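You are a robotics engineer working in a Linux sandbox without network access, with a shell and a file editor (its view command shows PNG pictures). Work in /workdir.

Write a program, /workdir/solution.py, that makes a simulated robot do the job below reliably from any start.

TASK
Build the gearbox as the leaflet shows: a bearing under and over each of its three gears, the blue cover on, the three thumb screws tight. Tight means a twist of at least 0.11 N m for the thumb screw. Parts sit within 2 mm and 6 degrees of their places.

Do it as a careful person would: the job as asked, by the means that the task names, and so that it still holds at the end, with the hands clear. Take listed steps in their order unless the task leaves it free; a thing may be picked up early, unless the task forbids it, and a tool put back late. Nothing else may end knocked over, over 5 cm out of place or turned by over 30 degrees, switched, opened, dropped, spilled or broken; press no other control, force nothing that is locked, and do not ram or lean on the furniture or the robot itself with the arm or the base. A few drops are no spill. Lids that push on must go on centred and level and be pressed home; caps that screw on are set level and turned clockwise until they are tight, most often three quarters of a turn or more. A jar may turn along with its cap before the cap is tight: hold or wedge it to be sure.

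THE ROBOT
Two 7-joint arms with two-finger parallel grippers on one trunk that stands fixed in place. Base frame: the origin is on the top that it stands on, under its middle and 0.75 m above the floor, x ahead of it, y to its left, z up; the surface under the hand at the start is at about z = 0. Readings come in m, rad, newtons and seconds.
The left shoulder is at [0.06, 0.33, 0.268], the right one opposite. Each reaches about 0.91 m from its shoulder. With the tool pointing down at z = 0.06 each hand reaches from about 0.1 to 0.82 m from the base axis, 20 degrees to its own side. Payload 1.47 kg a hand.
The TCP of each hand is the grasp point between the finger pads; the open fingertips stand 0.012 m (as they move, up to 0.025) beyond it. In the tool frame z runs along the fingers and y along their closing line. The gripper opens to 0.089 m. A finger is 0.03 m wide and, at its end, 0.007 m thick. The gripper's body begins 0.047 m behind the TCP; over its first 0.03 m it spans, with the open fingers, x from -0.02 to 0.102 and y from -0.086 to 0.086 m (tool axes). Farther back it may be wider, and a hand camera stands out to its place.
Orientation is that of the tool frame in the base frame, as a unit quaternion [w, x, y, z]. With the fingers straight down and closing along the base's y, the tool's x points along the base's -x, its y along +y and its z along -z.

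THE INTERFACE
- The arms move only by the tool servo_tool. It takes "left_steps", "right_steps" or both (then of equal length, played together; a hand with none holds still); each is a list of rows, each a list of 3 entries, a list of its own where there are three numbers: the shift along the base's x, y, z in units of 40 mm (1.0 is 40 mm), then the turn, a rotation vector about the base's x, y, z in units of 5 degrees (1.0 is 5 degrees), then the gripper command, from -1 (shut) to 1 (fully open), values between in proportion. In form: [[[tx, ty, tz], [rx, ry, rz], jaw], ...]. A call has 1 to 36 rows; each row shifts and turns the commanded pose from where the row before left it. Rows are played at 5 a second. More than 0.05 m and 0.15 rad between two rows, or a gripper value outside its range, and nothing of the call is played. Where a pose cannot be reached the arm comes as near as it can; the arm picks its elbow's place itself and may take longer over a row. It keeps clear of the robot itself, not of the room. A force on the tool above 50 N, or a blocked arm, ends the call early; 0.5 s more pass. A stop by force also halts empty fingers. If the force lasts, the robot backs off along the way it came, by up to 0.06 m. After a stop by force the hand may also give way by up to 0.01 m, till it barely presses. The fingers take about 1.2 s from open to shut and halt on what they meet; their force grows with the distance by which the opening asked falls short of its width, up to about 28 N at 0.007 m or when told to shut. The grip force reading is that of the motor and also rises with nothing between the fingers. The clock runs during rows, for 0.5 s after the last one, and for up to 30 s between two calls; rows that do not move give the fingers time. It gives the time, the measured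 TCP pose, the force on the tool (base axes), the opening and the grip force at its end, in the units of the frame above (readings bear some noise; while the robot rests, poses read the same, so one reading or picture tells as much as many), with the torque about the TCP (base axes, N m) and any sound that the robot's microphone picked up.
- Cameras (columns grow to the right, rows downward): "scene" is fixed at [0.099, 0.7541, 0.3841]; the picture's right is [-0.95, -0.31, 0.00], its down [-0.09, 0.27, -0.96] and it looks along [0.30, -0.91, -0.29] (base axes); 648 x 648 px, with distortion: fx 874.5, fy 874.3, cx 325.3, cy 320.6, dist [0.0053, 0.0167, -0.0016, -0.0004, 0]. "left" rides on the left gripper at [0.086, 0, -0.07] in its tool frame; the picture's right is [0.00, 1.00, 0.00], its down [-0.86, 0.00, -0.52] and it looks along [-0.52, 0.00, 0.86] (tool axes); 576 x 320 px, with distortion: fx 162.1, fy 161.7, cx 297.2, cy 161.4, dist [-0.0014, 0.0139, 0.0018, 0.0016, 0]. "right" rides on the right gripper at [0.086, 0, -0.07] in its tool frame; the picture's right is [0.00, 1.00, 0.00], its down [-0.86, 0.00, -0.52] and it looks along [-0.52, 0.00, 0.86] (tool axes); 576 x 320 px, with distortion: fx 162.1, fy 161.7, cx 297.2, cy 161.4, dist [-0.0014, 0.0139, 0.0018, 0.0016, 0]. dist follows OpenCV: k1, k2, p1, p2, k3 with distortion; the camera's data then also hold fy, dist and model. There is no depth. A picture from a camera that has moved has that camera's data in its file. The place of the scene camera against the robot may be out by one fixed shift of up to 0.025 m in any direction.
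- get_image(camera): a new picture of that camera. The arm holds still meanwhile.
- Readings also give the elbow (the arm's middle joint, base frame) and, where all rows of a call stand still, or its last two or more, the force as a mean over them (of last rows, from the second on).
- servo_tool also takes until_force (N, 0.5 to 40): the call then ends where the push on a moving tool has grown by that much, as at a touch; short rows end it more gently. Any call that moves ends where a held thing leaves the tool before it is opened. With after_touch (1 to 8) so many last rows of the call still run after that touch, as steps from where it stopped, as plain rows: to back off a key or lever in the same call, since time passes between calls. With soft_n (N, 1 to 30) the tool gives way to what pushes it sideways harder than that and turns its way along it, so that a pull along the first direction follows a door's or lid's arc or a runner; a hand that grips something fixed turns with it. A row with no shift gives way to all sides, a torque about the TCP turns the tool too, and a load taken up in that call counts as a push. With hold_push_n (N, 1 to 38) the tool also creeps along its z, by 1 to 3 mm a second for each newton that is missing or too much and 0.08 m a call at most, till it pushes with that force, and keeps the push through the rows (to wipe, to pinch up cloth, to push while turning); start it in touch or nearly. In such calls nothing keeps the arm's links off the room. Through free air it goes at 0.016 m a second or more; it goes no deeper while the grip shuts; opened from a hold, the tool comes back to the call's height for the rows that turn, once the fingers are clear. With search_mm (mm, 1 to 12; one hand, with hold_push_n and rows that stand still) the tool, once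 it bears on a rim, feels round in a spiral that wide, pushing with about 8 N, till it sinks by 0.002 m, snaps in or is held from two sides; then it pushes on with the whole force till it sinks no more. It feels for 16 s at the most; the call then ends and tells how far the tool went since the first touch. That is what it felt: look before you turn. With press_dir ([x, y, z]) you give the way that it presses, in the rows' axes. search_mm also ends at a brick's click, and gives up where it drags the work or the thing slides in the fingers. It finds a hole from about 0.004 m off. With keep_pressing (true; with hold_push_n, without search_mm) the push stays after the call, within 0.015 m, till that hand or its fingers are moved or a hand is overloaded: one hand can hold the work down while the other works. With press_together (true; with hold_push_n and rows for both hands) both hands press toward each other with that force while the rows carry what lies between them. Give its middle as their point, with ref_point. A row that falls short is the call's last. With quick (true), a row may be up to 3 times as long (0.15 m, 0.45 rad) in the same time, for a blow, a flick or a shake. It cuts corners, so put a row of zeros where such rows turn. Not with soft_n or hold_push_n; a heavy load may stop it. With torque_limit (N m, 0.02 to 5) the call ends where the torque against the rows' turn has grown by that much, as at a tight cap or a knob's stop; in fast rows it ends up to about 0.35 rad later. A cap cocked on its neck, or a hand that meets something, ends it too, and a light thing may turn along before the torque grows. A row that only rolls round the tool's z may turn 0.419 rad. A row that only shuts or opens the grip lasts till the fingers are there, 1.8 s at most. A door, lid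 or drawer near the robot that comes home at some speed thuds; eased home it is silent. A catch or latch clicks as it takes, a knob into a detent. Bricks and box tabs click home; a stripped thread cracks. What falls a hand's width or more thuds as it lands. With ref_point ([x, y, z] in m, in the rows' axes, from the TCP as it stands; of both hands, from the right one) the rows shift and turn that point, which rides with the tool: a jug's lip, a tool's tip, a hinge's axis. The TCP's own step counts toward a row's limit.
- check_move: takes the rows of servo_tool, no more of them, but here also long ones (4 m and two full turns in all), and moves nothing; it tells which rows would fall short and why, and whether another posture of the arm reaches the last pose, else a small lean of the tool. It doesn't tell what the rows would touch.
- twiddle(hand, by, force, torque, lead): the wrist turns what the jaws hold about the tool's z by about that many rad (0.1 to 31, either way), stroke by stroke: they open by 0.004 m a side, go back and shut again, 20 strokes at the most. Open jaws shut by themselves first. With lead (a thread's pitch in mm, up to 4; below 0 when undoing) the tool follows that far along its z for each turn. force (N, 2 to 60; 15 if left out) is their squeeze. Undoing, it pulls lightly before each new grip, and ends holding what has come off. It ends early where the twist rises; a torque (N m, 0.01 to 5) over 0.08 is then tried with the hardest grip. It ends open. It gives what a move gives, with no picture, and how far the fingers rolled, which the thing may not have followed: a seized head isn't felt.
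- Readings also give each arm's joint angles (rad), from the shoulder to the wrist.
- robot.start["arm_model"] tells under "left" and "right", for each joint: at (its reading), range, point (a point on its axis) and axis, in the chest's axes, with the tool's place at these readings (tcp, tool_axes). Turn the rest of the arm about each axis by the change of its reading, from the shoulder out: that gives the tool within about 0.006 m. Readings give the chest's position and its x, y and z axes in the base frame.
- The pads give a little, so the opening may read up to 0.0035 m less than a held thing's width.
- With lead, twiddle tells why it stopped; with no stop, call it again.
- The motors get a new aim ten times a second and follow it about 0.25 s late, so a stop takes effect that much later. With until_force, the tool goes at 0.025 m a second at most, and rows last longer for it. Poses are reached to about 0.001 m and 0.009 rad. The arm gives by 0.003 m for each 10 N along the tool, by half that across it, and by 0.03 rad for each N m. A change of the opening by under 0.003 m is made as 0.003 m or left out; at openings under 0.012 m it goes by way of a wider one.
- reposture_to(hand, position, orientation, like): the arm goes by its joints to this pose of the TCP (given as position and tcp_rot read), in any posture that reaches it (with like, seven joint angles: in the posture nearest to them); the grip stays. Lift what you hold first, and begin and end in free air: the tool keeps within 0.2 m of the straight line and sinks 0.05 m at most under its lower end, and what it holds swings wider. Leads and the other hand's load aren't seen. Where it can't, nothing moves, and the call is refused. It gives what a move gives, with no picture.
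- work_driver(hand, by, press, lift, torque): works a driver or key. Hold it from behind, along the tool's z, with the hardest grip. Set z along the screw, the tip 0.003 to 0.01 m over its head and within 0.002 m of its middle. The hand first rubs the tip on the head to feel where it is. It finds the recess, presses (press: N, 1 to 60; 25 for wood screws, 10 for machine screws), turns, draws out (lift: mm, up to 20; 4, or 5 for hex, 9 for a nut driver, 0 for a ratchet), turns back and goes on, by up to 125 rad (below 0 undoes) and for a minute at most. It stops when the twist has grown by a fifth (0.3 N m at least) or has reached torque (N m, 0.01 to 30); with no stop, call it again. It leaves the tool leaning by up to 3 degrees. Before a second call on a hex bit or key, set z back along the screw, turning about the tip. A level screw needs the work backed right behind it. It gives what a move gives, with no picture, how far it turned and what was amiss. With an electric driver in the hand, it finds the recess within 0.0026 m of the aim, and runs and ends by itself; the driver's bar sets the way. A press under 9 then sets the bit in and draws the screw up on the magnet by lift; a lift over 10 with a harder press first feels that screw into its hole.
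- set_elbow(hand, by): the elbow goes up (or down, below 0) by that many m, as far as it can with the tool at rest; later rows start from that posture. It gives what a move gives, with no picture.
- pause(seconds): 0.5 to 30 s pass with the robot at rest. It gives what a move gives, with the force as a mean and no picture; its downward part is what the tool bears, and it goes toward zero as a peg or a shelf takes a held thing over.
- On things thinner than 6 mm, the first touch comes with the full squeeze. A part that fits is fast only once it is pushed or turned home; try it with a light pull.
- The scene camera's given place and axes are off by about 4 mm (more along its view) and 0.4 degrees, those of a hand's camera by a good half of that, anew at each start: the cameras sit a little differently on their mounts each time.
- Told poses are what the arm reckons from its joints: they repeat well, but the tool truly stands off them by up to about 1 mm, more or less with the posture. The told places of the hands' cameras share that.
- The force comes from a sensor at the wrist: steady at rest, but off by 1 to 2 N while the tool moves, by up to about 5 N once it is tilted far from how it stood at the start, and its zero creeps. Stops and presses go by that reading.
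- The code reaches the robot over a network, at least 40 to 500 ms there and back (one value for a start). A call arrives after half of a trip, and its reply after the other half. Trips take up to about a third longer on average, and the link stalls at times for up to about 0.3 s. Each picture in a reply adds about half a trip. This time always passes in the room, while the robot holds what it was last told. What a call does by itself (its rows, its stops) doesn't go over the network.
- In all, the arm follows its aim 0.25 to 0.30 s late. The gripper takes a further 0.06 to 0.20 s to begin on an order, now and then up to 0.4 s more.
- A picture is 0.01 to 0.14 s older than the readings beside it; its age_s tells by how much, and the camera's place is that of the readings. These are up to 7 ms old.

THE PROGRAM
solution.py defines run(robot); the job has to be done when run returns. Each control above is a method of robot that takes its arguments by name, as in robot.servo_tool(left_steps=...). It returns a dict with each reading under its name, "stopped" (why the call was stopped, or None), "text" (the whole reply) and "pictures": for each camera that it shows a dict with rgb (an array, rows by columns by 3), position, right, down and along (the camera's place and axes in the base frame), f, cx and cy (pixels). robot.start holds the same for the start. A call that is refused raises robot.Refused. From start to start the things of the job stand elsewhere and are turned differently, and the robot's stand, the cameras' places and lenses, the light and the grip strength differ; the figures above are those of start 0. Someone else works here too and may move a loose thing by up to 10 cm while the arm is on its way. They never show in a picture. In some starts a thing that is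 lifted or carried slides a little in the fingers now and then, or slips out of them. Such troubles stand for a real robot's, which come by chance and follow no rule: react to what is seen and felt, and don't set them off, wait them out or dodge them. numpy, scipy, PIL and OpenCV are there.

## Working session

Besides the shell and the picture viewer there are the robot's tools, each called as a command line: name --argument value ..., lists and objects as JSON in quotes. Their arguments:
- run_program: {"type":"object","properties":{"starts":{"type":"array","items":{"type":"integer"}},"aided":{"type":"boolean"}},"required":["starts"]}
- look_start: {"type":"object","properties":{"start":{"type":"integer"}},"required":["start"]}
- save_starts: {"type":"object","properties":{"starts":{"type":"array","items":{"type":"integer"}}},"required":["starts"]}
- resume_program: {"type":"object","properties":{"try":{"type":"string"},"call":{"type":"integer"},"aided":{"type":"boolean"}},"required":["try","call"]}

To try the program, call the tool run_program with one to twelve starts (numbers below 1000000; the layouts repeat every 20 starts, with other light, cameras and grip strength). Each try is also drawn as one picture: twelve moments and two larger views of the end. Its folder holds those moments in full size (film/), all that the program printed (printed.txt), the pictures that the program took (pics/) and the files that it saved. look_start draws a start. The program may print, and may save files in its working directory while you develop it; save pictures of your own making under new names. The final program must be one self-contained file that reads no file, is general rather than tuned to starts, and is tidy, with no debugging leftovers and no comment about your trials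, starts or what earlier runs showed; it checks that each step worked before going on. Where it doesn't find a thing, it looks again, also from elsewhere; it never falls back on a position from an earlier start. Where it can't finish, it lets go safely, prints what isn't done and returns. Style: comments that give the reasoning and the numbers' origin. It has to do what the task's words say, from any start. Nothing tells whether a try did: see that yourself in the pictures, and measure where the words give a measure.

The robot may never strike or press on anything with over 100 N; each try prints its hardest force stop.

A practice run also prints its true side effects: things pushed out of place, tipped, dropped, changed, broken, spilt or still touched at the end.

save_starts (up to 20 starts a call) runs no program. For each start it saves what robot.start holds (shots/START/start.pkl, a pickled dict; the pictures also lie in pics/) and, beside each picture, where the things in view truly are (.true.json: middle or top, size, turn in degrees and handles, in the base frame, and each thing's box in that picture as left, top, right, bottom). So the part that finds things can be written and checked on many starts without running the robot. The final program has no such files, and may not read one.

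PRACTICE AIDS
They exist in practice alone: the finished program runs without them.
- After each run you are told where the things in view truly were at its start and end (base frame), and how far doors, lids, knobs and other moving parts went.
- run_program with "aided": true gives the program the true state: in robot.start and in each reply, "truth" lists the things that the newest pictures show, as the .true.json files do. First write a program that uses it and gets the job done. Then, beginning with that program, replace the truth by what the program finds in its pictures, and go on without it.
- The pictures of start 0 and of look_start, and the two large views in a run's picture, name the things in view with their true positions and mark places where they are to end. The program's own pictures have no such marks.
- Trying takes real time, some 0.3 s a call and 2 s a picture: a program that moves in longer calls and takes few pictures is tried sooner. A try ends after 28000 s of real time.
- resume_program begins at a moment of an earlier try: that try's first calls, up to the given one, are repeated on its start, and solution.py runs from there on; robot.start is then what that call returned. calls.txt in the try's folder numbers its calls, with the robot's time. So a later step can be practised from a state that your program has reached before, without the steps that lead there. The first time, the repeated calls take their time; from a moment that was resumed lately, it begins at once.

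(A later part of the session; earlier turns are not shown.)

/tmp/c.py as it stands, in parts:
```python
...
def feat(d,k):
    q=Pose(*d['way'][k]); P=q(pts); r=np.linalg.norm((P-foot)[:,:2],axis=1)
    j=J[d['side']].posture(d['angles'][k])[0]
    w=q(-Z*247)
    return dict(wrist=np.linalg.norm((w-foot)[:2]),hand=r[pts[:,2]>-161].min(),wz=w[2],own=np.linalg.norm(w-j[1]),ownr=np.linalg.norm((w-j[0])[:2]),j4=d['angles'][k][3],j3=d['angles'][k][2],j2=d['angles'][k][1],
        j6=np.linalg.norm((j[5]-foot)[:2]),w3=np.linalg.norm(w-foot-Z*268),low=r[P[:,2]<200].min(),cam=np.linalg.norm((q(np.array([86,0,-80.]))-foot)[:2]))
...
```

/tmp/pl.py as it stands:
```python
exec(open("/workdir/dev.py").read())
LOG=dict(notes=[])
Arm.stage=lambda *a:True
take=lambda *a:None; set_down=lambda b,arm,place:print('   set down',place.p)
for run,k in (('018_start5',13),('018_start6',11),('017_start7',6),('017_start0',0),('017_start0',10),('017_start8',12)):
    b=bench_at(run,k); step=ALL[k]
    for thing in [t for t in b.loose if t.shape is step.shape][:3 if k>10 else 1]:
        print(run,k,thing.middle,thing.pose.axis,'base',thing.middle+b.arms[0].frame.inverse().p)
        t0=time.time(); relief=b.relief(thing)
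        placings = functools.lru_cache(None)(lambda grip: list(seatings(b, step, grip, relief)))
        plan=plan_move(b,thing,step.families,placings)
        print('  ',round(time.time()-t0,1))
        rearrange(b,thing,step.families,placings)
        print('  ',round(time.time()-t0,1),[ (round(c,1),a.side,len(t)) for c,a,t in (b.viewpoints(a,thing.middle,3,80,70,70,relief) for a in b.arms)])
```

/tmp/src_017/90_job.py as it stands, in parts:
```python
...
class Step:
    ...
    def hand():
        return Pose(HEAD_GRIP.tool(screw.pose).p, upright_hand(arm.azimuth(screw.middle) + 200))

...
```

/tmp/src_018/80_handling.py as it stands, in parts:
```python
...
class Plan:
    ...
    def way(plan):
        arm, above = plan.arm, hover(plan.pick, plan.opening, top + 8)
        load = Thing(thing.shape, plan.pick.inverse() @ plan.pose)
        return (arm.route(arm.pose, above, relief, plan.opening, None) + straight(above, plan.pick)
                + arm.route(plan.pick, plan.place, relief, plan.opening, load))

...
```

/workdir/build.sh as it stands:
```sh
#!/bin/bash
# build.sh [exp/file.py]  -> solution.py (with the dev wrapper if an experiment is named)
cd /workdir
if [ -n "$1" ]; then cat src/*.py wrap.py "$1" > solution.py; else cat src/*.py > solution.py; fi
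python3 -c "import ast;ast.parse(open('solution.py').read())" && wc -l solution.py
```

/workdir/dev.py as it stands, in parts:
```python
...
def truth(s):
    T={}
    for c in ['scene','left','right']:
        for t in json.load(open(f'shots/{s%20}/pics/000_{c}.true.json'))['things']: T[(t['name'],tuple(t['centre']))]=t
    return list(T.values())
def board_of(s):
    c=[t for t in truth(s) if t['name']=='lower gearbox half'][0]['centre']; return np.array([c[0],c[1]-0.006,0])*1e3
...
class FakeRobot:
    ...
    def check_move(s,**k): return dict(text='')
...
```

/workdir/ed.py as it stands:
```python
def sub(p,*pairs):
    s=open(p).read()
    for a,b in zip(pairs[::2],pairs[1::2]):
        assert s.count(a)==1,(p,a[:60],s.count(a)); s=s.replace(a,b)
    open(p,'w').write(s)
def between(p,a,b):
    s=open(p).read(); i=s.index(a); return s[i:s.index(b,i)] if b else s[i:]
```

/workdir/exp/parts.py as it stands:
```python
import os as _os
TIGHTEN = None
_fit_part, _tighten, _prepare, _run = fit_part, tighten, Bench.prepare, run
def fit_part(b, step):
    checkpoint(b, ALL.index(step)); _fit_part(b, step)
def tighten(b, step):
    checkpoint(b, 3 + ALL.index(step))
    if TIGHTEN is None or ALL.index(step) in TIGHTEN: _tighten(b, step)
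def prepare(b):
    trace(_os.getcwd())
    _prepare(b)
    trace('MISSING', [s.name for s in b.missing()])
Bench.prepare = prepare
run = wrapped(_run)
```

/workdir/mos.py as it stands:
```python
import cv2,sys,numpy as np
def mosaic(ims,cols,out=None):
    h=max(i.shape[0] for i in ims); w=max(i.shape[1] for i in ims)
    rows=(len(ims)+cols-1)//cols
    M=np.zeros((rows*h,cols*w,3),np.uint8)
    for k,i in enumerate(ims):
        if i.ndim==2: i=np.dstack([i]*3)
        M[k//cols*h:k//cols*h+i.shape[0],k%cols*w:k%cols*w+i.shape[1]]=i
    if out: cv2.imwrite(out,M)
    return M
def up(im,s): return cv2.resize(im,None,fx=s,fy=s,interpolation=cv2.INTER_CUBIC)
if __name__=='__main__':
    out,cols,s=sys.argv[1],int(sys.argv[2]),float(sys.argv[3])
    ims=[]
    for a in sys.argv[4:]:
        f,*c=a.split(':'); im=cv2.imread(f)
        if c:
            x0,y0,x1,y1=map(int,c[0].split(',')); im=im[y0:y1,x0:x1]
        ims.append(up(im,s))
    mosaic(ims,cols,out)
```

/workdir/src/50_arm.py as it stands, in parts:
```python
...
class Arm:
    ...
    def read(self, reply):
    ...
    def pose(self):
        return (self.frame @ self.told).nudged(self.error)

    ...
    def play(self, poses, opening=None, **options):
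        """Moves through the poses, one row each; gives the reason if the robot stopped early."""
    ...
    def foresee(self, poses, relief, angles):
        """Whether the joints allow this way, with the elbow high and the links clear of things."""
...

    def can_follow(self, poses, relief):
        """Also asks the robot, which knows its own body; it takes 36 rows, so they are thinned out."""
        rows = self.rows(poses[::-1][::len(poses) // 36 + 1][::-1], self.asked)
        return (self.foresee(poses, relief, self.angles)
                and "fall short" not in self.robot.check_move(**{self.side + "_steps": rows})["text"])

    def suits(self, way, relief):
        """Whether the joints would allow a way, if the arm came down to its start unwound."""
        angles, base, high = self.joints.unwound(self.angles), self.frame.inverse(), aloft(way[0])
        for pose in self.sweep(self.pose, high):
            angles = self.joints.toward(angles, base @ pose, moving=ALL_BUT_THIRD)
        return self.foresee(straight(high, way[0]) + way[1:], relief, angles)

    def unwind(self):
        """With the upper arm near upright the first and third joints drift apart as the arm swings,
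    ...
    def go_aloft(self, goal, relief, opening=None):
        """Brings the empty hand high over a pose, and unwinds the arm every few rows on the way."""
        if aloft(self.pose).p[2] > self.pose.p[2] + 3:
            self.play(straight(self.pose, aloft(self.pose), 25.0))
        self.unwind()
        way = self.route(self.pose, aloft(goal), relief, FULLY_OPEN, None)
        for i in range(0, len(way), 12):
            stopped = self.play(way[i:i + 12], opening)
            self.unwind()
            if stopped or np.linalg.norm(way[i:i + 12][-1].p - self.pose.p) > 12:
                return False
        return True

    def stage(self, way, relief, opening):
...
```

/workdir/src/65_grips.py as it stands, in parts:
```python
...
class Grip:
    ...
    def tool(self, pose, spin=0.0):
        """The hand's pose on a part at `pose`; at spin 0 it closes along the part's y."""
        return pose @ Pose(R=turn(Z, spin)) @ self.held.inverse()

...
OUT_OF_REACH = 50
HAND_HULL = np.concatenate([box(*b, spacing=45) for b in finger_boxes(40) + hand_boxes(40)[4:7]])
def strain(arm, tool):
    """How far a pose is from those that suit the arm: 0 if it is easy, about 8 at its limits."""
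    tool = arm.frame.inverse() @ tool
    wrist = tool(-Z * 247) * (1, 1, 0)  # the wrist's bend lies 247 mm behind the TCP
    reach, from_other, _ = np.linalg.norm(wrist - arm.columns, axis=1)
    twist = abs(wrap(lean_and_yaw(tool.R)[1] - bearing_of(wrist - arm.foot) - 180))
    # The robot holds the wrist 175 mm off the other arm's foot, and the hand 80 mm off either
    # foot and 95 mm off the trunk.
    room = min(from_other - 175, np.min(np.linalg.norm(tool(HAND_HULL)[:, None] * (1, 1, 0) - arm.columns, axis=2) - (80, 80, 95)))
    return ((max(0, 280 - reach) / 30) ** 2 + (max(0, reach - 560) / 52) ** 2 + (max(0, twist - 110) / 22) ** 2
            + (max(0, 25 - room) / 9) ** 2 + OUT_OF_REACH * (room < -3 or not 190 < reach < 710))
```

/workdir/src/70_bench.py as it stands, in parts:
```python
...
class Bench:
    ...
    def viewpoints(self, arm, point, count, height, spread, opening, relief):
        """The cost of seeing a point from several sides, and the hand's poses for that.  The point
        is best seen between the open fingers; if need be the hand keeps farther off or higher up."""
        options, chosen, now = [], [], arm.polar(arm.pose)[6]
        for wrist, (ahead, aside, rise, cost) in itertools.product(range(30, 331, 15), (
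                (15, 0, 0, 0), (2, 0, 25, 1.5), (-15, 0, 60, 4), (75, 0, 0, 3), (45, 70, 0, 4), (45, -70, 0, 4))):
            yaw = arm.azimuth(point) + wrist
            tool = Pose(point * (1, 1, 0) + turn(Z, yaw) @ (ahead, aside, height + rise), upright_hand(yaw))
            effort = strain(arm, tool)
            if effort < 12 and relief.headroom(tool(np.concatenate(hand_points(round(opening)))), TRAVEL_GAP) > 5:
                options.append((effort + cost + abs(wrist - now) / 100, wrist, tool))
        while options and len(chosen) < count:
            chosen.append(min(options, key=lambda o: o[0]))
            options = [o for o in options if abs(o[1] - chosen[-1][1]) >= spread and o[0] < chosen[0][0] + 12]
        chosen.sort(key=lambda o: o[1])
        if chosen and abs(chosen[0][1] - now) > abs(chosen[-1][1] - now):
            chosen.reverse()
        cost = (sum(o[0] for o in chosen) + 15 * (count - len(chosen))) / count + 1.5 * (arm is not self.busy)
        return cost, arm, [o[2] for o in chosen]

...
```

```bash
cd /workdir; sed -n '/checkpoint 11/,$p' runs/018_start5/trace.txt | cut -c1-200 | head -70; cat > /tmp/lay.py <<'EOF'
exec(open("/workdir/dev.py").read())
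for s in range(20):
    B=board_of(s); T=truth(s)
    print(s,B[:2].round(),' | '.join('%s %s'%((np.array(t['centre'])*1e3-B).round().astype(int).tolist(),round(t.get('turn_deg',t.get('turn',0)))) for t in T if 'screw' in t['name']))
print(T[0])
EOF
python3 /tmp/lay.py
```

```text
#407 t653 === checkpoint 11
#413 t663 found thumb screw 1 [-120.71   84.55   24.  ] [0.08 1.   0.  ] 0.61
#413 t663 no plan thumb screw 24 9
#414 t663 plan thumb screw right 0.85 0 pick [0. 0.]/-94 place [0. 0.]/-90 14.0 4 [ 0.    0.   19.01]
#416 t669 take thumb screw [-0.13  0.85  0.  ] 0.65 0.61 True
#420 t675 gripped 4.3 [ 0.06 -0.24  0.65] [0.6, 0.0, 0.8]
#433 t697 found thumb screw 1 [-39.11 100.05  23.96] [0.01 1.   0.  ] 0.57
#437 t708 plan thumb screw left 4.55 0 pick [-45.   0.]/89 place [ 23. -39.]/30 26.0 16 [-10.     0.    20.95]
#439 t715 take thumb screw [-0.24  0.01  0.  ] 0.56 0.57 True
#445 t724 gripped 15.7 [-0.01  0.18 -0.09] [-0.3, -0.6, 0.7]
#448 t730 load thumb screw 15.7 [0.61 0.64 0.65] [-0.23 -0.06 -0.07] [-1.27  1.08  0.16] True
#448 t730 housing [-0.47  0.11 29.  ] 0.1 0.66 True
#455 t739   feel start [-0.67 -0.38 11.23] [-0.4, 0.1, -0.2] 15.7
#456 t742   feel down [-0.38 -0.18 -0.47] [0.2, 0.1, -0.2] 15.7
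#462 t751 seated thumb screw [ 0.01 -0.26 -0.14] 0.57
#462 t751 === checkpoint 12
#470 t765 found thumb screw 2 [ 73.75 190.66  23.96] [ 0.62  0.78 -0.  ] 0.6
#471 t765 plan thumb screw left 2.86 0 pick [-23.  19.]/-128 place [ 16. -58.]/-165 26.0 16 [10.    0.   20.95]
#473 t767 take thumb screw [0.84 0.72 0.  ] 0.51 0.6 True
#481 t778 gripped 15.7 [-0.21 -0.19 -0.24] [0.4, -0.1, 0.5]
#484 t784 load thumb screw 15.7 [0.45 0.45 0.45] [ 0.09  0.2  -0.57] [-0.46  0.91 -1.51] True
#484 t784 housing [-0.42 -0.31 29.  ] 0.37 0.75 True
#487 t788   feel start [ 0.16  0.11 11.52] [-0.4, 0.1, -0.1] 15.7
#488 t792   feel down [ 0.07 -0.19 -0.68] [-0.4, -0.3, -0.4] 15.7
#496 t805 seated thumb screw [ 0.3   0.47 -0.44] 0.65
#496 t805 === checkpoint 13
#504 t825 found thumb screw 3 [-157.87  173.4     8.  ] [ 0.01 -1.    0.  ] 0.61
#506 t828 no plan thumb screw 0 0
#507 t828 plan thumb screw right 9.07 0 pick [0. 0.]/-179 place [0. 0.]/180 46.0 36.0 [ 0.    0.   19.22]
#509 t835 take thumb screw [-0.54  0.19  0.  ] 0.73 0.61 True
#515 t844 gripped 35.9 [-0.29  0.23 -0.26] [0.5, -0.5, 0.2]
#528 t869 found thumb screw 3 [-38.63 100.3   24.  ] [-0. -1.  0.] 0.61
#528 t869 no plan thumb screw 0 0
#529 t869 plan thumb screw right 0.47 0 pick [0. 0.]/-90 place [0. 0.]/-90 14.0 4 [-10.     0.    19.01]
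#531 t874 take thumb screw [-0.43  0.3   0.  ] 0.74 0.61 True
#537 t882 gripped 4.3 [ 0.29  0.53 -0.25] [0.3, -0.7, 0.0]
#550 t902 found thumb screw 3 [-40.13  99.46  24.  ] [ 0.05 -1.    0.  ] 0.55
#550 t902 no plan thumb screw 0 0
#551 t902 plan thumb screw right 0.47 0 pick [0. 0.]/-87 place [0. 0.]/-90 14.0 4 [-10.     0.    19.01]
#553 t911 take thumb screw [-0.03  0.5   0.  ] 0.69 0.55 True
#559 t919 gripped 4.3 [ 0.32 -0.33 -0.55] [0.5, -0.7, 0.4]
#572 t939 found thumb screw 3 [-40.64 100.4   23.95] [ 0.02 -1.    0.  ] 0.55
#572 t939 no plan thumb screw 0 0
#573 t939 plan thumb screw right 0.47 0 pick [0. 0.]/-89 place [0. 0.]/-90 14.0 4 [-10.     0.    19.01]
#575 t948 take thumb screw [-0.01  0.36  0.  ] 0.71 0.55 True
#582 t958 gripped 4.3 [ 0.95 -0.04 -0.21] [0.3, -0.5, 0.6]
#597 t980 found thumb screw 3 [-39.95 100.72  23.95] [ 0.03 -1.    0.  ] 0.56
#597 t980 no plan thumb screw 0 0
#598 t980 plan thumb screw right 0.47 0 pick [0. 0.]/-88 place [0. 0.]/-90 14.0 4 [-10.     0.    19.01]
#600 t989 take thumb screw [-0.68  0.22  0.  ] 0.67 0.56 True
#607 t998 gripped 4.9 [-0.49 -0.15  0.8 ] [0.3, -0.2, 0.2]
#620 t1018 found thumb screw 3 [-40.28 100.19  23.96] [ 0.05 -1.    0.  ] 0.56
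#620 t1018 no plan thumb screw 0 0
#621 t1018 plan thumb screw right 0.47 0 pick [0. 0.]/-87 place [0. 0.]/-90 14.0 4 [-10.     0.    19.01]
#623 t1028 take thumb screw [0.21 0.47 0.  ] 0.6 0.56 True
#626 t1033 gripped 4.3 [ 0.    0.23 -0.01] [0.4, -0.5, 0.2]
#639 t1053 found thumb screw 3 [-40.81  99.27  23.96] [ 0.04 -1.    0.  ] 0.54
#639 t1053 no plan thumb screw 0 0
#640 t1053 plan thumb screw right 0.46 0 pick [0. 0.]/-87 place [0. 0.]/-90 14.0 4 [-10.     0.    19.01]
#642 t1062 take thumb screw [0.2  0.49 0.  ] 0.66 0.54 True
#646 t1069 gripped 4.3 [-0.09  0.17  0.69] [0.2, -0.6, 0.3]
#660 t1090 found thumb screw 3 [-40.73 100.11  23.96] [ 0.05 -1.    0.  ] 0.56
#660 t1090 no plan thumb screw 0 0
#661 t1090 plan thumb screw right 0.47 0 pick [0. 0.]/-87 place [0. 0.]/-90 14.0 4 [-10.     0.    19.01]
#663 t1099 take thumb screw [-0.02  0.52  0.  ] 0.68 0.56 True
#667 t1105 gripped 4.3 [-0.18  0.25 -0.21] [0.0, -0.3, 0.3]
#680 t1125 found thumb screw 3 [-39.95  99.53  23.96] [-0.05 -1.    0.  ] 0.57
#680 t1125 no plan thumb screw 0 0
#681 t1125 plan thumb screw right 0.47 0 pick [0. 0.]/-93 place [0. 0.]/-90 14.0 4 [-10.     0.    19.01]
#683 t1134 take thumb screw [-0.68 -0.18  0.  ] 0.67 0.57 True
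0 [350. -75.] [-48, 209, 24] 0 | [111, 212, 24] 0 | [115, 124, 24] 0
1 [350.  75.] [-218, 182, 8] 0 | [102, 198, 24] 0 | [107, 120, 24] 0
2 [350. -75.] [-74, -31, 24] 0 | [-67, -89, 24] 0 | [-129, -60, 24] 0
3 [350. -75.] [-119, 191, 24] 0 | [47, 168, 24] 0 | [-104, 229, 24] 0
4 [350. -75.] [-163, 15, 8] 0 | [-186, 137, 8] 0 | [-153, -41, 14] 0
5 [350.  75.] [-158, 173, 8] 0 | [-120, 85, 24] 0 | [74, 191, 24] 0
6 [350. -75.] [-35, 143, 24] 0 | [-168, -95, 8] 0 | [-129, -34, 24] 0
7 [350.  25.] [79, 95, 24] 0 | [125, 156, 24] 0 | [-167, 141, 8] 0
8 [350.  75.] [102, -72, 24] 0 | [-18, 255, 24] 0 | [-62, 66, 24] 0
9 [350. -25.] [87, 100, 24] 0 | [-139, 200, 24] 0 | [11, -109, 24] 0
10 [350. -75.] [-98, 287, 8] 0 | [62, -27, 24] 0 | [82, 95, 24] 0
11 [300. -25.] [-130, -52, 24] 0 | [-27, 250, 24] 0 | [33, 205, 24] 0
12 [350. -25.] [-164, -98, 8] 0 | [-47, 159, 24] 0 | [89, 225, 24] 0
13 [300. -25.] [-190, -94, 8] 0 | [19, 184, 24] 0 | [-20, 188, 24] 0
14 [300. -25.] [-157, -97, 8] 0 | [-62, 280, 18] 0 | [133, 72, 24] 0
15 [300. -25.] [97, 234, 24] 0 | [-154, 119, 8] 0 | [-170, -89, 8] 0
16 [350.  25.] [-155, 215, 8] 0 | [126, 130, 24] 0 | [-187, 109, 8] 0
17 [300. -25.] [-39, 250, 24] 0 | [-54, 296, 8] 0 | [-147, 106, 24] 0
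18 [350.  25.] [57, 124, 24] 0 | [35, 267, 15] 0 | [-35, 156, 24] 0
19 [350. -75.] [-148, 164, 24] 0 | [-25, 98, 24] 0 | [34, 109, 24] 0
{'name': 'large bearing', 'centre': [0.265, 0.055, 0.028], 'size': [0.024, 0.024, 0.007], 'yaw': -90.0, 'tilt': 0, 'foot_top_z': [0.024, 0.031], 'box': [412, 63, 427, 77]}
```

```bash
cd /workdir; cat > /tmp/c3.py <<'EOF'
src=open('/tmp/c.py').read().split("if __name__")[0]; exec(src)
import collections
H=collections.defaultdict(lambda:[0,0])
for d in D:
    if d['side']!='right': continue
    n=len(d['way'])
    oks=range(n) if d['row'] is None else range(d['row'])
    for k in list(oks)[-3:]:
        f=feat(d,k); H[int(f['wrist']//10*10)][0]+=1
    if d['row'] is not None and 'stretched' not in d['why']:
        f=feat(d,d['row'])
        if f['hand']>85: H[int(f['wrist']//10*10)][1]+=1
print([(k,*H[k]) for k in sorted(H) if k<230])
H=collections.defaultdict(lambda:[0,0])
for d in D:
    n=len(d['way']); oks=range(n) if d['row'] is None else range(d['row'])
    for k in list(oks)[-3:]:
        f=feat(d,k); H[d['side'],int(f['hand']//5*5)][0]+=1
    if d['row'] is not None and 'stretched' not in d['why']:
        f=feat(d,d['row'])
        if f['wrist']>195: H[d['side'],int(f['hand']//5*5)][1]+=1
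print([(k,*H[k]) for k in sorted(H) if k[1]<100])
H=collections.defaultdict(lambda:[0,0])
for d in D:
    if d['side']!='left': continue
    n=len(d['way']); oks=range(n) if d['row'] is None else range(d['row'])
    for k in list(oks)[-3:]:
        f=feat(d,k); H[int(f['wrist']//10*10)][0]+=1
    if d['row'] is not None and 'stretched' not in d['why']:
        f=feat(d,d['row'])
        if f['hand']>85: H[int(f['wrist']//10*10)][1]+=1
print([(k,*H[k]) for k in sorted(H) if k<260])
EOF
python3 /tmp/c3.py
```

```text
[(120, 0, 1), (140, 6, 4), (150, 9, 9), (160, 24, 13), (170, 66, 21), (180, 87, 4), (190, 133, 3), (200, 126, 2), (210, 151, 9), (220, 151, 5)]
[(('left', 35), 0, 2), (('left', 40), 0, 1), (('left', 50), 0, 2), (('left', 55), 3, 5), (('left', 60), 3, 9), (('left', 65), 5, 4), (('left', 70), 16, 4), (('left', 75), 21, 4), (('left', 80), 22, 1), (('left', 85), 26, 0), (('left', 90), 45, 0), (('left', 95), 40, 2), (('right', 35), 0, 3), (('right', 40), 0, 3), (('right', 45), 0, 3), (('right', 50), 2, 0), (('right', 55), 4, 3), (('right', 60), 7, 3), (('right', 65), 11, 5), (('right', 70), 27, 8), (('right', 75), 21, 2), (('right', 80), 37, 0), (('right', 85), 47, 0), (('right', 90), 59, 0), (('right', 95), 58, 0)]
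[(140, 0, 1), (150, 0, 5), (160, 6, 13), (170, 31, 5), (180, 40, 0), (190, 52, 4), (200, 70, 1), (210, 82, 0), (220, 92, 0), (230, 65, 0), (240, 66, 1), (250, 47, 0)]
```

```bash
cd /workdir; cat > /tmp/e7.py <<'EOF'
import sys; sys.path.insert(0,'/workdir')
from ed import *
sub('src/65_grips.py','(room < -3 or not 190 < reach < 710)','(room < -28 or not 170 < reach < 710)',
'''    # The robot holds the wrist 175 mm off the other arm's foot, and the hand 80 mm off either
    # foot and 95 mm off the trunk.''','''    # Depending on how they are turned, the robot holds the wrist up to 175 mm off the other arm's
    # foot, and the hand up to 80 mm off either foot and 95 mm off the trunk.''',
'(max(0, 25 - room) / 9) ** 2','(max(0, 20 - room) / 9) ** 2')
p='src/50_arm.py'
sub(p,between(p,'    def can_follow','    def suits'),'''    def allowed(self, poses):
        """Asks the robot, which knows its own body; it takes 36 rows, so they are thinned out."""
        rows = self.rows(poses[::-1][::len(poses) // 36 + 1][::-1], self.asked)
        return "fall short" not in self.robot.check_move(**{self.side + "_steps": rows})["text"]

    def can_follow(self, poses, relief):
        return self.foresee(poses, relief, self.angles) and self.allowed(poses)

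''','''        for i in range(0, len(way), 12):
            stopped = self.play(way[i:i + 12], opening)
            self.unwind()
            if stopped or np.linalg.norm(way[i:i + 12][-1].p - self.pose.p) > 12:
                return False
        return True
''','''        for piece in (way[i:i + 12] for i in range(0, len(way), 12)):
            if not self.allowed(piece) or self.play(piece, opening) or np.linalg.norm(piece[-1].p - self.pose.p) > 12:
                return False
            self.unwind()
        return True
''')
sub('src/70_bench.py','if effort < 12 and','if effort < 16 and')
EOF
python3 /tmp/e7.py; python3 /tmp/pl.py 2>&1 | head -22;  ./build.sh exp/both.py
```

```text
018_start5 13 [-158.03  173.69    8.  ] [ 0.02 -1.   -0.  ] base [192.26 248.55   8.  ]
no plan thumb screw 0 0
   0.0
plan thumb screw right 29.23 0 pick [0. 0.]/1 place [0. 0.]/-60 46.0 36.0 [ 0.    0.   19.22]
   set down [-40.   100.    43.22]
   4.6 [(np.float64(5.5), 'right', 3), (np.float64(12.0), 'left', 3)]
018_start6 11 [-34.38 142.17  23.93] [-0.5   0.86  0.  ] base [315.53  67.22  23.93]
plan thumb screw right 4.1 0 pick [-26. -15.]/-60 place [-42. -43.]/135 26.0 16 [10.    0.   20.95]
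   0.3
plan thumb screw right 2.56 0 pick [0. 0.]/-60 place [0. 0.]/-30 26.0 16 [-7.    0.   19.45]
   set down [-57.32 110.    43.45]
   6.1 [(np.float64(0.5), 'right', 3), (np.float64(2.3), 'left', 3)]
018_start6 11 [-168.47  -94.47    7.94] [-0.54 -0.84  0.  ] base [ 181.45 -169.42    7.94]
no plan thumb screw 24 0
   0.2
plan thumb screw left 4.72 0 pick [-13.   8.]/58 place [-15.   0.]/90 26.0 16 [-7.    0.   20.95]
   set down [  20.   -114.34   46.05]
   6.7 [(np.float64(7.7), 'right', 3), (np.float64(0.8), 'left', 3)]
018_start6 11 [-129.04  -33.11   23.93] [ 0.2  -0.98 -0.  ] base [ 220.88 -108.06   23.93]
plan thumb screw left 3.73 0 pick [29.  6.]/101 place [-60.  -0.]/90 26.0 16 [10.    0.   20.95]
   0.3
plan thumb screw left 4.2 0 pick [0. 0.]/101 place [0. 0.]/150 14.0 4 [ 0.    0.   19.01]
2084 solution.py
```

```bash
cd /workdir; cat > /tmp/e8.py <<'EOF'
import sys; sys.path.insert(0,'/workdir')
from ed import *
p='src/65_grips.py'
sub(p,between(p,'    room = min(from_other',None),'''    hand = np.linalg.norm(tool(HAND_HULL)[:, None] * (1, 1, 0) - arm.columns, axis=2) - (80, 80, 95)
    room = np.array([from_other - 175, hand.min()])
    return ((max(0, 280 - reach) / 30) ** 2 + (max(0, reach - 560) / 52) ** 2 + (max(0, twist - 110) / 22) ** 2
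            + np.sum((np.maximum(20 - room, 0) / 9) ** 2) + OUT_OF_REACH * (room.min() < -28 or not 170 < reach < 710))
''')
EOF
python3 /tmp/e8.py; (cat exp/parts.py; echo 'TIGHTEN = set()') > exp/loose.py; ./build.sh exp/loose.py
```

```text
2067 solution.py
```

run_program --starts '[1,2,4,5,7,16]'

```text
start 1: the program ran to its end; ended at 1427 s after 1093 calls; force stops 0; side effects: none; picture: runs/020_start1/film.png
truly, at the start (base frame, m): large bearing middle [0.265, 0.205, 0.028], turned -90.0 degrees; large bearing middle [0.265, 0.265, 0.028], turned -90.0 degrees; small bearing middle [0.265, -0.05, 0.028], turned -90.0 degrees; small bearing middle [0.265, -0.1, 0.028], turned -90.0 degrees; small bearing middle [0.325, -0.05, 0.028], turned -90.0 degrees; small bearing middle [0.325, -0.1, 0.028], turned -90.0 degrees; differential gear middle [0.268, 0.328, 0.033], turned -26.0 degrees; idler shaft middle [0.217, 0.066, 0.028], turned -162.0 degrees; idler gear middle [0.218, 0.19, 0.021], turned -121.0 degrees; top shaft middle [0.351, 0.358, 0.022], turned -177.0 degrees; gearbox cover middle [0.422, -0.089, 0.032], turned -90.0 degrees; thumb screw middle [0.132, 0.257, 0.008], turned 55.0 degrees; thumb screw middle [0.452, 0.273, 0.024], turned 69.0 degrees; thumb screw middle [0.457, 0.195, 0.024], turned -135.0 degrees; lower gearbox half middle [0.35, 0.081, 0.023], turned -90.0 degrees; gearbox parts board middle [0.35, 0.075, 0.015], turned -90.0 degrees
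truly, at the end (base frame, m): differential gear middle [0.351, 0.102, 0.036], turned 29.0 degrees; top shaft middle [0.351, 0.039, 0.042], turned -169.0 degrees; gearbox cover middle [0.351, 0.081, 0.045], turned -90.0 degrees; thumb screw middle [0.383, 0.044, 0.044], turned -19.0 degrees; thumb screw middle [0.317, 0.045, 0.044], turned 34.0 degrees; thumb screw middle [0.351, 0.141, 0.044], turned -169.0 degrees; gear grease tub middle [0.61, -0.47, 0.015], turned -85.0 degrees; copper grease tub middle [0.595, -0.535, 0.015], turned -100.0 degrees
Trying again: the cover does not go in
Trying again: the hands cannot get at the thumb screw
The gearbox is built, and its three screws are tight.
calls 1093 sim 1427.0 wall 1475 cpu 137 {'servo_tool': 1088, 'get_image': 84, 'check_move': 74, 'reposture_to': 27}

start 2: the program ran to its end; ended at 1224 s after 876 calls; force stops 0; side effects: none; picture: runs/020_start2/film.png
truly, at the start (base frame, m): large bearing middle [0.265, 0.055, 0.028], turned -90.0 degrees; large bearing middle [0.265, 0.115, 0.028], turned -90.0 degrees; small bearing middle [0.265, -0.2, 0.028], turned -90.0 degrees; small bearing middle [0.265, -0.25, 0.028], turned -90.0 degrees; small bearing middle [0.325, -0.2, 0.028], turned -90.0 degrees; small bearing middle [0.325, -0.25, 0.028], turned -90.0 degrees; differential gear middle [0.368, 0.216, 0.017], turned -138.0 degrees; idler shaft middle [0.421, -0.142, 0.028], turned 6.0 degrees; idler gear middle [0.309, 0.085, 0.021], turned 113.0 degrees; top shaft middle [0.266, 0.183, 0.038], turned -118.0 degrees; gearbox cover middle [0.42, -0.29, 0.032], turned 57.0 degrees; thumb screw middle [0.276, -0.106, 0.024], turned -151.0 degrees; thumb screw middle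 [0.283, -0.164, 0.024], turned 154.0 degrees; thumb screw middle [0.221, -0.135, 0.024], turned 125.0 degrees; lower gearbox half middle [0.35, -0.069, 0.023], turned -90.0 degrees; gearbox leaflet middle [0.631, -0.035, 0.133], turned -90.0 degrees
truly, at the end (base frame, m): large bearing middle [0.35, -0.046, 0.04], turned -89.0 degrees; small bearing middle [0.351, -0.109, 0.039], turned -73.0 degrees; small bearing middle [0.351, -0.109, 0.022], turned -74.0 degrees; small bearing middle [0.351, -0.085, 0.04], turned -59.0 degrees; differential gear middle [0.351, -0.046, 0.036], turned -168.0 degrees; idler shaft middle [0.35, -0.085, 0.031], turned 7.0 degrees; idler gear middle [0.351, -0.085, 0.031], turned 99.0 degrees; top shaft middle [0.351, -0.109, 0.042], turned -133.0 degrees; gearbox cover middle [0.35, -0.068, 0.045], turned -89.0 degrees; thumb screw middle [0.35, -0.008, 0.044], turned 136.0 degrees; thumb screw middle [0.317, -0.105, 0.044], turned 151.0 degrees; thumb screw middle [0.383, -0.104, 0.044], turned 49.0 degrees; gear grease tub middle [0.61, -0.62, 0.015], turned -85.0 degrees
The gearbox is built, and its three screws are tight.
calls 876 sim 1224.0 wall 1124 cpu 98 {'servo_tool': 809, 'get_image': 77, 'check_move': 52, 'reposture_to': 25}

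start 4: the program ran to its end; ended at 1190 s after 906 calls; force stops 0; side effects: none; picture: runs/020_start4/film.png
truly, at the start (base frame, m): large bearing middle [0.265, 0.055, 0.028], turned -90.0 degrees; large bearing middle [0.265, 0.115, 0.028], turned -90.0 degrees; small bearing middle [0.265, -0.2, 0.028], turned -90.0 degrees; small bearing middle [0.265, -0.25, 0.028], turned -90.0 degrees; small bearing middle [0.325, -0.2, 0.028], turned -90.0 degrees; small bearing middle [0.325, -0.25, 0.028], turned -90.0 degrees; differential gear middle [0.331, 0.078, 0.033], turned 50.0 degrees; idler shaft middle [0.422, -0.097, 0.028], turned 132.0 degrees; idler gear middle [0.35, 0.157, 0.021], turned 119.0 degrees; top shaft middle [0.472, 0.203, 0.022], turned -18.0 degrees; gearbox cover middle [0.414, -0.325, 0.032], turned -64.0 degrees; thumb screw middle [0.187, -0.06, 0.008], turned -135.0 degrees; thumb screw middle [0.164, 0.062, 0.008], turned 76.0 degrees; thumb screw middle [0.197, -0.116, 0.014], turned -169.0 degrees; lower gearbox half middle [0.35, -0.069, 0.023], turned -90.0 degrees; gearbox parts board middle [0.35, -0.075, 0.015], turned -90.0 degrees
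truly, at the end (base frame, m): large bearing middle [0.35, -0.047, 0.023], turned -91.0 degrees; large bearing middle [0.265, 0.115, 0.028], turned -90.0 degrees; small bearing middle [0.349, -0.086, 0.023], turned -70.0 degrees; small bearing middle [0.265, -0.25, 0.028], turned -90.0 degrees; small bearing middle [0.349, -0.11, 0.023], turned -76.0 degrees; small bearing middle [0.325, -0.25, 0.028], turned -90.0 degrees; differential gear middle [0.331, 0.078, 0.033], turned 50.0 degrees; idler shaft middle [0.39, 0.025, 0.021], turned 150.0 degrees; idler gear middle [0.35, 0.157, 0.021], turned 119.0 degrees; top shaft middle [0.472, 0.203, 0.022], turned -18.0 degrees; gearbox cover middle [0.414, -0.325, 0.032], turned -64.0 degrees; thumb screw middle [0.187, -0.06, 0.008], turned -135.0 degrees; thumb screw middle [0.164, 0.062, 0.008], turned 76.0 degrees; thumb screw middle [0.197, -0.116, 0.014], turned -179.0 degrees; gear grease tub middle [0.61, -0.62, 0.015], turned -85.0 degrees
Trying again: the idler shaft has not stayed in its place
Giving up: the idler shaft could not be put in
Not in place: the idler shaft, the differential gear, the top shaft, the idler gear, the idler's upper bearing, the top shaft's upper bearing, the differential's upper bearing, the cover, thumb screw 1, thumb screw 2, thumb screw 3
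Not tight: thumb screw 1, thumb screw 2, thumb screw 3
calls 906 sim 1190.3 wall 1117 cpu 209 {'servo_tool': 683, 'get_image': 80, 'check_move': 59, 'reposture_to': 24}

start 5: the program ran to its end; ended at 1108 s after 852 calls; force stops 0; side effects: none; picture: runs/020_start5/film.png
truly, at the start (base frame, m): large bearing middle [0.265, 0.205, 0.028], turned -90.0 degrees; large bearing middle [0.265, 0.265, 0.028], turned -90.0 degrees; small bearing middle [0.265, -0.05, 0.028], turned -90.0 degrees; small bearing middle [0.265, -0.1, 0.028], turned -90.0 degrees; small bearing middle [0.325, -0.05, 0.028], turned -90.0 degrees; small bearing middle [0.325, -0.1, 0.028], turned -90.0 degrees; differential gear middle [0.295, 0.356, 0.019], turned 123.0 degrees; idler shaft middle [0.226, 0.095, 0.028], turned 37.0 degrees; idler gear middle [0.373, 0.276, 0.021], turned -64.0 degrees; top shaft middle [0.378, 0.186, 0.038], turned 99.0 degrees; gearbox cover middle [0.394, -0.163, 0.032], turned -90.0 degrees; thumb screw middle [0.192, 0.248, 0.008], turned 1.0 degrees; thumb screw middle [0.23, 0.16, 0.024], turned 175.0 degrees; thumb screw middle [0.424, 0.266, 0.024], turned 143.0 degrees; gearbox leaflet middle [0.622, 0.031, 0.133], turned -88.0 degrees; lower gearbox half middle [0.35, 0.081, 0.023], turned -90.0 degrees
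truly, at the end (base frame, m): differential gear middle [0.35, 0.103, 0.036], turned 104.0 degrees; top shaft middle [0.35, 0.039, 0.042], turned 83.0 degrees; gearbox cover middle [0.35, 0.081, 0.045], turned -90.0 degrees; thumb screw middle [0.383, 0.045, 0.044], turned 84.0 degrees; thumb screw middle [0.35, 0.141, 0.044], turned -164.0 degrees; thumb screw middle [0.317, 0.045, 0.044], turned -177.0 degrees; gear grease tub middle [0.61, -0.47, 0.015], turned -85.0 degrees; copper grease tub middle [0.595, -0.535, 0.015], turned -100.0 degrees
The gearbox is built, and its three screws are tight.
calls 852 sim 1107.5 wall 980 cpu 82 {'servo_tool': 731, 'get_image': 65, 'check_move': 34, 'reposture_to': 24}

start 7: the program ran to its end; ended at 1216 s after 971 calls; force stops 0; side effects: none; picture: runs/020_start7/film.png
truly, at the start (base frame, m): large bearing middle [0.265, 0.155, 0.028], turned -90.0 degrees; large bearing middle [0.265, 0.215, 0.028], turned -90.0 degrees; small bearing middle [0.265, -0.1, 0.028], turned -90.0 degrees; small bearing middle [0.265, -0.15, 0.028], turned -90.0 degrees; small bearing middle [0.325, -0.1, 0.028], turned -90.0 degrees; small bearing middle [0.325, -0.15, 0.028], turned -90.0 degrees; differential gear middle [0.212, -0.087, 0.033], turned -8.0 degrees; idler shaft middle [0.197, 0.265, 0.012], turned 54.0 degrees; idler gear middle [0.18, 0.225, 0.005], turned 99.0 degrees; top shaft middle [0.465, 0.247, 0.038], turned -3.0 degrees; gearbox cover middle [0.422, -0.139, 0.032], turned -90.0 degrees; thumb screw middle [0.429, 0.12, 0.024], turned 36.0 degrees; thumb screw middle [0.475, 0.181, 0.024], turned 115.0 degrees; thumb screw middle [0.183, 0.166, 0.008], turned 148.0 degrees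; gearbox leaflet middle [0.625, 0.027, 0.133], turned -91.0 degrees; lower gearbox half middle [0.35, 0.031, 0.023], turned -90.0 degrees
truly, at the end (base frame, m): differential gear middle [0.35, 0.054, 0.036], turned 22.0 degrees; top shaft middle [0.35, -0.01, 0.042], turned -48.0 degrees; gearbox cover middle [0.35, 0.032, 0.045], turned -90.0 degrees; thumb screw middle [0.35, 0.091, 0.044], turned 32.0 degrees; thumb screw middle [0.317, -0.005, 0.044], turned -126.0 degrees; thumb screw middle [0.383, -0.005, 0.044], turned 22.0 degrees; gear grease tub middle [0.61, -0.52, 0.015], turned -85.0 degrees; copper grease tub middle [0.595, -0.585, 0.015], turned -100.0 degrees
Trying again: the differential gear slipped out of the fingers
The gearbox is built, and its three screws are tight.
calls 971 sim 1215.6 wall 1079 cpu 123 {'servo_tool': 752, 'get_image': 74, 'check_move': 36, 'reposture_to': 23}

start 16: the program ran to its end; ended at 1238 s after 860 calls; force stops 0; side effects: none; picture: runs/020_start16/film.png
truly, at the start (base frame, m): large bearing middle [0.265, 0.155, 0.028], turned -90.0 degrees; large bearing middle [0.265, 0.215, 0.028], turned -90.0 degrees; small bearing middle [0.265, -0.1, 0.028], turned -90.0 degrees; small bearing middle [0.265, -0.15, 0.028], turned -90.0 degrees; small bearing middle [0.325, -0.1, 0.028], turned -90.0 degrees; small bearing middle [0.325, -0.15, 0.028], turned -90.0 degrees; differential gear middle [0.195, 0.028, 0.02], turned -10.0 degrees; idler shaft middle [0.318, 0.147, 0.028], turned 143.0 degrees; idler gear middle [0.427, 0.281, 0.021], turned -14.0 degrees; top shaft middle [0.275, 0.036, 0.038], turned -10.0 degrees; gearbox cover middle [0.422, -0.139, 0.032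], turned -90.0 degrees; thumb screw middle [0.195, 0.24, 0.008], turned -13.0 degrees; thumb screw middle [0.476, 0.155, 0.024], turned 3.0 degrees; thumb screw middle [0.163, 0.134, 0.008], turned 142.0 degrees; lower gearbox half middle [0.35, 0.031, 0.023], turned -90.0 degrees; gearbox parts board middle [0.35, 0.025, 0.015], turned -90.0 degrees
truly, at the end (base frame, m): differential gear middle [0.351, 0.053, 0.036], turned 66.0 degrees; top shaft middle [0.351, -0.01, 0.042], turned -25.0 degrees; gearbox cover middle [0.351, 0.031, 0.045], turned -90.0 degrees; thumb screw middle [0.384, -0.005, 0.044], turned 21.0 degrees; thumb screw middle [0.35, 0.091, 0.044], turned 65.0 degrees; thumb screw middle [0.318, -0.005, 0.044], turned -131.0 degrees; gear grease tub middle [0.61, -0.52, 0.015], turned -85.0 degrees; copper grease tub middle [0.595, -0.585, 0.015], turned -100.0 degrees
The gearbox is built, and its three screws are tight.
calls 860 sim 1237.6 wall 1051 cpu 77 {'servo_tool': 771, 'get_image': 72, 'check_move': 47, 'reposture_to': 27}
```

```bash
cd /workdir; sed -n '1,4p;/checkpoint 3/,$p' runs/020_start4/trace.txt | cut -c1-190 | head -75; grep -h "pressed\|calibration" runs/020*/trace.txt | cut -c1-120 | head -40
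```

```text
#0 t0 /workdir/runs/020_start4
#16 t32 calibration [-0.9   1.8  -0.39 -0.   -0.   -0.   -1.33  1.08  0.   -0.  ] 0.23
#21 t43 touch right -0.04 [-1.4, -1.7, 4.9]
#91 t110 calibration [-1.47  1.45 -0.12 -0.   -0.   -0.   -0.53  3.22 -0.    0.  ] 0.11
#299 t378 === checkpoint 3
#308 t388 examined idler shaft [ 70.59 -15.61  27.8 ] [-0.11  0.52 -0.84] 0.48 moved 6.4 [302, 305, 308]
#308 t388 found the idler shaft [ 70.59 -15.61  27.8 ] [-0.11  0.52 -0.84] 0.48
#325 t408 plan idler shaft right 1.79 0 pick [32.  7.]/-78 place [0. 0.]/-90 19.6 9.6 [ 0.   0.  12.8]
#327 t411 take idler shaft [0.24 0.86 0.  ] 0.22 0.48 True
#330 t416 gripped 9.7 [ 0.29 -0.11  0.3 ] [-0.5, -0.1, 0.6]
#333 t421 load idler shaft 9.7 [0.05 0.06 0.08] [ 0.3   0.17 -0.15] [-1.34 -1.85  1.03] True
#333 t421 housing [ 0.52 -0.01  0.  ] 0.15 0.82 True
#339 t428   feel start [ 0.41 -0.11 10.32] [0.2, 0.2, 0.0] 9.7
#340 t431   feel down [-0.19 -0.51  3.32] [-0.1, 0.3, 0.8] 9.7
#341 t432   feel (5, {}) [ 0.01 -0.51  3.22] [-1.4, -0.9, 5.2] 9.7
#342 t433   feel down [ 0.01 -0.51  3.32] [-0.1, 0.2, 0.9] 9.7
   #343 servo_tool: the right tool went since the first touch: [-0.0003, 0.0006, -0.0045]
#343 t450   feel (8, {'search_mm': 3}) [-0.09  0.29 -1.38] [-0.8, -10.6, 10.0] 9.7
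#351 t458 seated idler shaft [-0.65 -0.04 -0.08] 0.03
#360 t468 seated idler shaft [-0.69  0.16 -0.11] 0.06
#360 t468 SETBACK the idler shaft has not stayed in its place [ -0.4  -25.68  79.66]
#382 t488 stock [ -0.4  -25.68  79.66] 1 [363, 382]
#476 t584 stock None 1 [392, 476] 
      idler shaft [  46.11 -294.83   44.94] [ 0.12 -0.26 -0.96] 0.55
#494 t624 examined idler shaft [  50.29 -285.73   45.64] [-0.05 -0.37 -0.93] 0.3 moved 10.04 [488, 491, 494]
#512 t640 stock [  46.11 -294.83   44.94] 1 [497, 512]
#595 t724 stock None 1 [515, 595] 
      idler shaft [ -1.72 -13.91  32.02] [ 0.05  0.99 -0.12] 0.43
#604 t752 examined idler shaft [ -0.43 -13.61  31.42] [ 0.01 -0.99 -0.15] 0.52 moved 1.46 [598, 601, 604]
#613 t760 examined idler shaft [ -0.52 -13.66  30.86] [ 0.05 -0.99 -0.12] 0.47 moved 0.56 [607, 610, 613]
#613 t760 found the idler shaft [ -0.52 -13.66  30.86] [ 0.05 -0.99 -0.12] 0.47
#613 t760 no plan idler shaft 0 0
#617 t769 plan idler shaft left 4.02 0 pick [7. 0.]/-177 place [0. 0.]/180 33.7 23.7 [ 0.    0.   24.89]
#619 t772 take idler shaft [-1.05 -0.    0.  ] 0.6 0.47 True
#622 t777 gripped 24.3 [ 0.3  -0.04  0.19] [0.8, 0.5, -0.2]
#639 t798 examined idler shaft [ 80.2 -20.7  20.7] [ 0.01  1.   -0.  ] 0.7 moved 1.18 [633, 636, 639]
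#639 t798 found the idler shaft [ 80.2 -20.7  20.7] [ 0.01  1.   -0.  ] 0.7
#639 t798 no plan idler shaft 0 0
#644 t810 plan idler shaft left 3.46 0 pick [0. 0.]/180 place [0. 0.]/180 33.7 23.7 [ 0.    0.   22.39]
#646 t812 take idler shaft [0.79 0.03 0.  ] 0.63 0.7 True
#651 t819 gripped 24.0 [ 0.32  0.21 -0.53] [0.6, 0.1, -0.3]
#667 t838 examined idler shaft [79.05 39.08 20.7 ] [-0.03  1.    0.  ] 0.66 moved 0.49 [661, 664, 667]
#667 t838 found the idler shaft [79.05 39.08 20.7 ] [-0.03  1.    0.  ] 0.66
#667 t838 no plan idler shaft 0 0
#672 t850 plan idler shaft left 3.31 0 pick [0. 0.]/-178 place [0. 0.]/180 33.7 23.7 [ 0.    0.   22.39]
#674 t853 take idler shaft [-1.27 -0.14  0.  ] 0.63 0.66 True
#680 t860 gripped 24.0 [-0.24 -0.18 -0.33] [0.9, 0.1, -0.2]
#696 t880 examined idler shaft [80.1  79.65 20.7 ] [0.03 1.   0.  ] 0.64 moved 0.3 [690, 693, 696]
#696 t880 found the idler shaft [80.1  79.65 20.7 ] [0.03 1.   0.  ] 0.64
#696 t880 no plan idler shaft 0 0
#700 t890 plan idler shaft left 3.33 0 pick [0. 0.]/179 place [0. 0.]/180 33.7 23.7 [ 0.    0.   22.39]
#702 t892 take idler shaft [-1.28 -0.04  0.  ] 0.67 0.64 True
#708 t900 gripped 24.0 [-0.64  0.21  0.27] [0.5, 0.1, -0.2]
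#724 t919 examined idler shaft [ 40.24 100.22  20.7 ] [0. 1. 0.] 0.63 moved 0.19 [718, 721, 724]
#724 t919 found the idler shaft [ 40.24 100.22  20.7 ] [0. 1. 0.] 0.63
#724 t919 no plan idler shaft 0 0
#728 t930 plan idler shaft left 3.62 0 pick [0. 0.]/180 place [0. 0.]/180 33.7 23.7 [ 0.    0.   22.39]
#730 t932 take idler shaft [ 0.79 -0.18  0.  ] 0.45 0.63 True
#734 t938 gripped 24.0 [-0.07  0.11  0.17] [0.5, 0.3, -0.1]
#751 t960 examined idler shaft [ 39.67 179.27  20.7 ] [0.01 1.   0.  ] 0.63 moved 0.51 [745, 748, 751]
#751 t960 found the idler shaft [ 39.67 179.27  20.7 ] [0.01 1.   0.  ] 0.63
#751 t960 no plan idler shaft 0 0
#755 t970 plan idler shaft left 3.35 0 pick [0. 0.]/180 place [0. 0.]/180 33.7 23.7 [ 0.    0.   22.39]
#757 t972 take idler shaft [-0.76  0.2   0.  ] 0.66 0.63 True
#761 t978 gripped 24.0 [-0.35 -0.21 -0.33] [0.7, 0.1, -0.1]
#777 t998 examined idler shaft [ 81.24 199.95  20.7 ] [-0.01  1.    0.  ] 0.65 moved 0.5 [771, 774, 777]
#777 t998 found the idler shaft [ 81.24 199.95  20.7 ] [-0.01  1.    0.  ] 0.65
#777 t998 no plan idler shaft 0 0
#781 t1007 plan idler shaft left 4.19 0 pick [0. 0.]/-179 place [0. 0.]/150 33.7 23.7 [ 0.    0.   22.39]
#783 t1010 take idler shaft [-0.51 -0.15  0.  ] 0.72 0.65 True
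#786 t1015 gripped 24.0 [-0.14  0.05  0.17] [0.6, 0.3, -0.4]
#803 t1037 examined idler shaft [80.65 39.97 20.7 ] [0.49 0.87 0.  ] 0.66 moved 0.53 [797, 800, 803]
#803 t1037 found the idler shaft [80.65 39.97 20.7 ] [0.49 0.87 0.  ] 0.66
#803 t1037 no plan idler shaft 0 0
#807 t1047 plan idler shaft left 3.32 0 pick [0. 0.]/150 place [0. 0.]/150 33.7 23.7 [ 0.    0.   22.39]
#15 t28 calibration [-3.93  4.09  4.41 -0.   -0.   -0.    2.33  0.92  0.   -0.  ] 0.12
#89 t109 calibration [-3.67  3.78 -0.73  0.   -0.   -0.   -1.12 -0.24  0.   -0.  ] 0.15
#328 t430 pressed 0.03 [-0.9, -2.4, 8.5]
#370 t485 pressed -0.27 [-0.8, -2.4, 8.1]
#413 t539 pressed 0.03 [-0.3, -2.3, 8.1]
#16 t35 calibration [-1.6   0.1   1.36  0.    0.    0.   -0.68 -0.68  0.    0.  ] 0.23
#91 t126 calibration [-1.54 -0.14 -0.5   0.    0.    0.01 -1.67 -0.26 -0.   -0.  ] 0.11
#206 t298 pressed -0.27 [-1.3, -1.7, 8.0]
#250 t359 pressed -0.37 [-1.3, -2.3, 8.3]
#296 t421 pressed 0.03 [-1.5, -3.1, 10.0]
#16 t34 calibration [-2.89  0.78  4.13 -0.   -0.   -0.    2.57 -2.5   0.   -0.  ] 0.13
#90 t119 calibration [-3.57  1.48 -0.41  0.    0.   -0.   -2.96  0.16 -0.   -0.  ] 0.05
#216 t302 pressed -0.07 [-2.6, -2.9, 10.0]
#271 t374 pressed -0.27 [-3.0, 4.0, 10.2]
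#311 t426 pressed -0.27 [-2.4, 4.3, 10.5]
#16 t32 calibration [-0.9   1.8  -0.39 -0.   -0.   -0.   -1.33  1.08  0.   -0.  ] 0.23
#91 t110 calibration [-1.47  1.45 -0.12 -0.   -0.   -0.   -0.53  3.22 -0.    0.  ] 0.11
#194 t256 pressed -0.17 [-3.4, -3.1, 11.8]
#252 t324 pressed -0.07 [-2.2, 2.7, 8.8]
#292 t373 pressed 0.03 [-2.8, 5.0, 10.7]
#21 t32 calibration [-4.14  3.    0.36  0.   -0.   -0.    1.67 -0.24 -0.   -0.  ] 0.25
#94 t107 calibration [-4.11  2.58  1.8   0.    0.    0.    1.64 -0.4   0.   -0.  ] 0.16
#216 t272 pressed -0.17 [-2.4, -2.1, 9.3]
#257 t323 pressed -0.27 [-1.4, -2.3, 9.0]
#304 t378 pressed 0.03 [-0.7, -2.1, 8.7]
#22 t37 calibration [-3.31  6.78 -0.42 -0.    0.    0.   -0.18  0.99 -0.   -0.  ] 0.2
#96 t111 calibration [-3.26  6.94 -1.77  0.    0.   -0.    0.9   2.26  0.    0.  ] 0.2
#231 t282 pressed -0.27 [-0.5, -2.1, 9.8]
#275 t334 pressed 0.03 [-2.4, -3.2, 9.0]
#320 t385 pressed -0.07 [-1.2, -3.1, 10.0]
```

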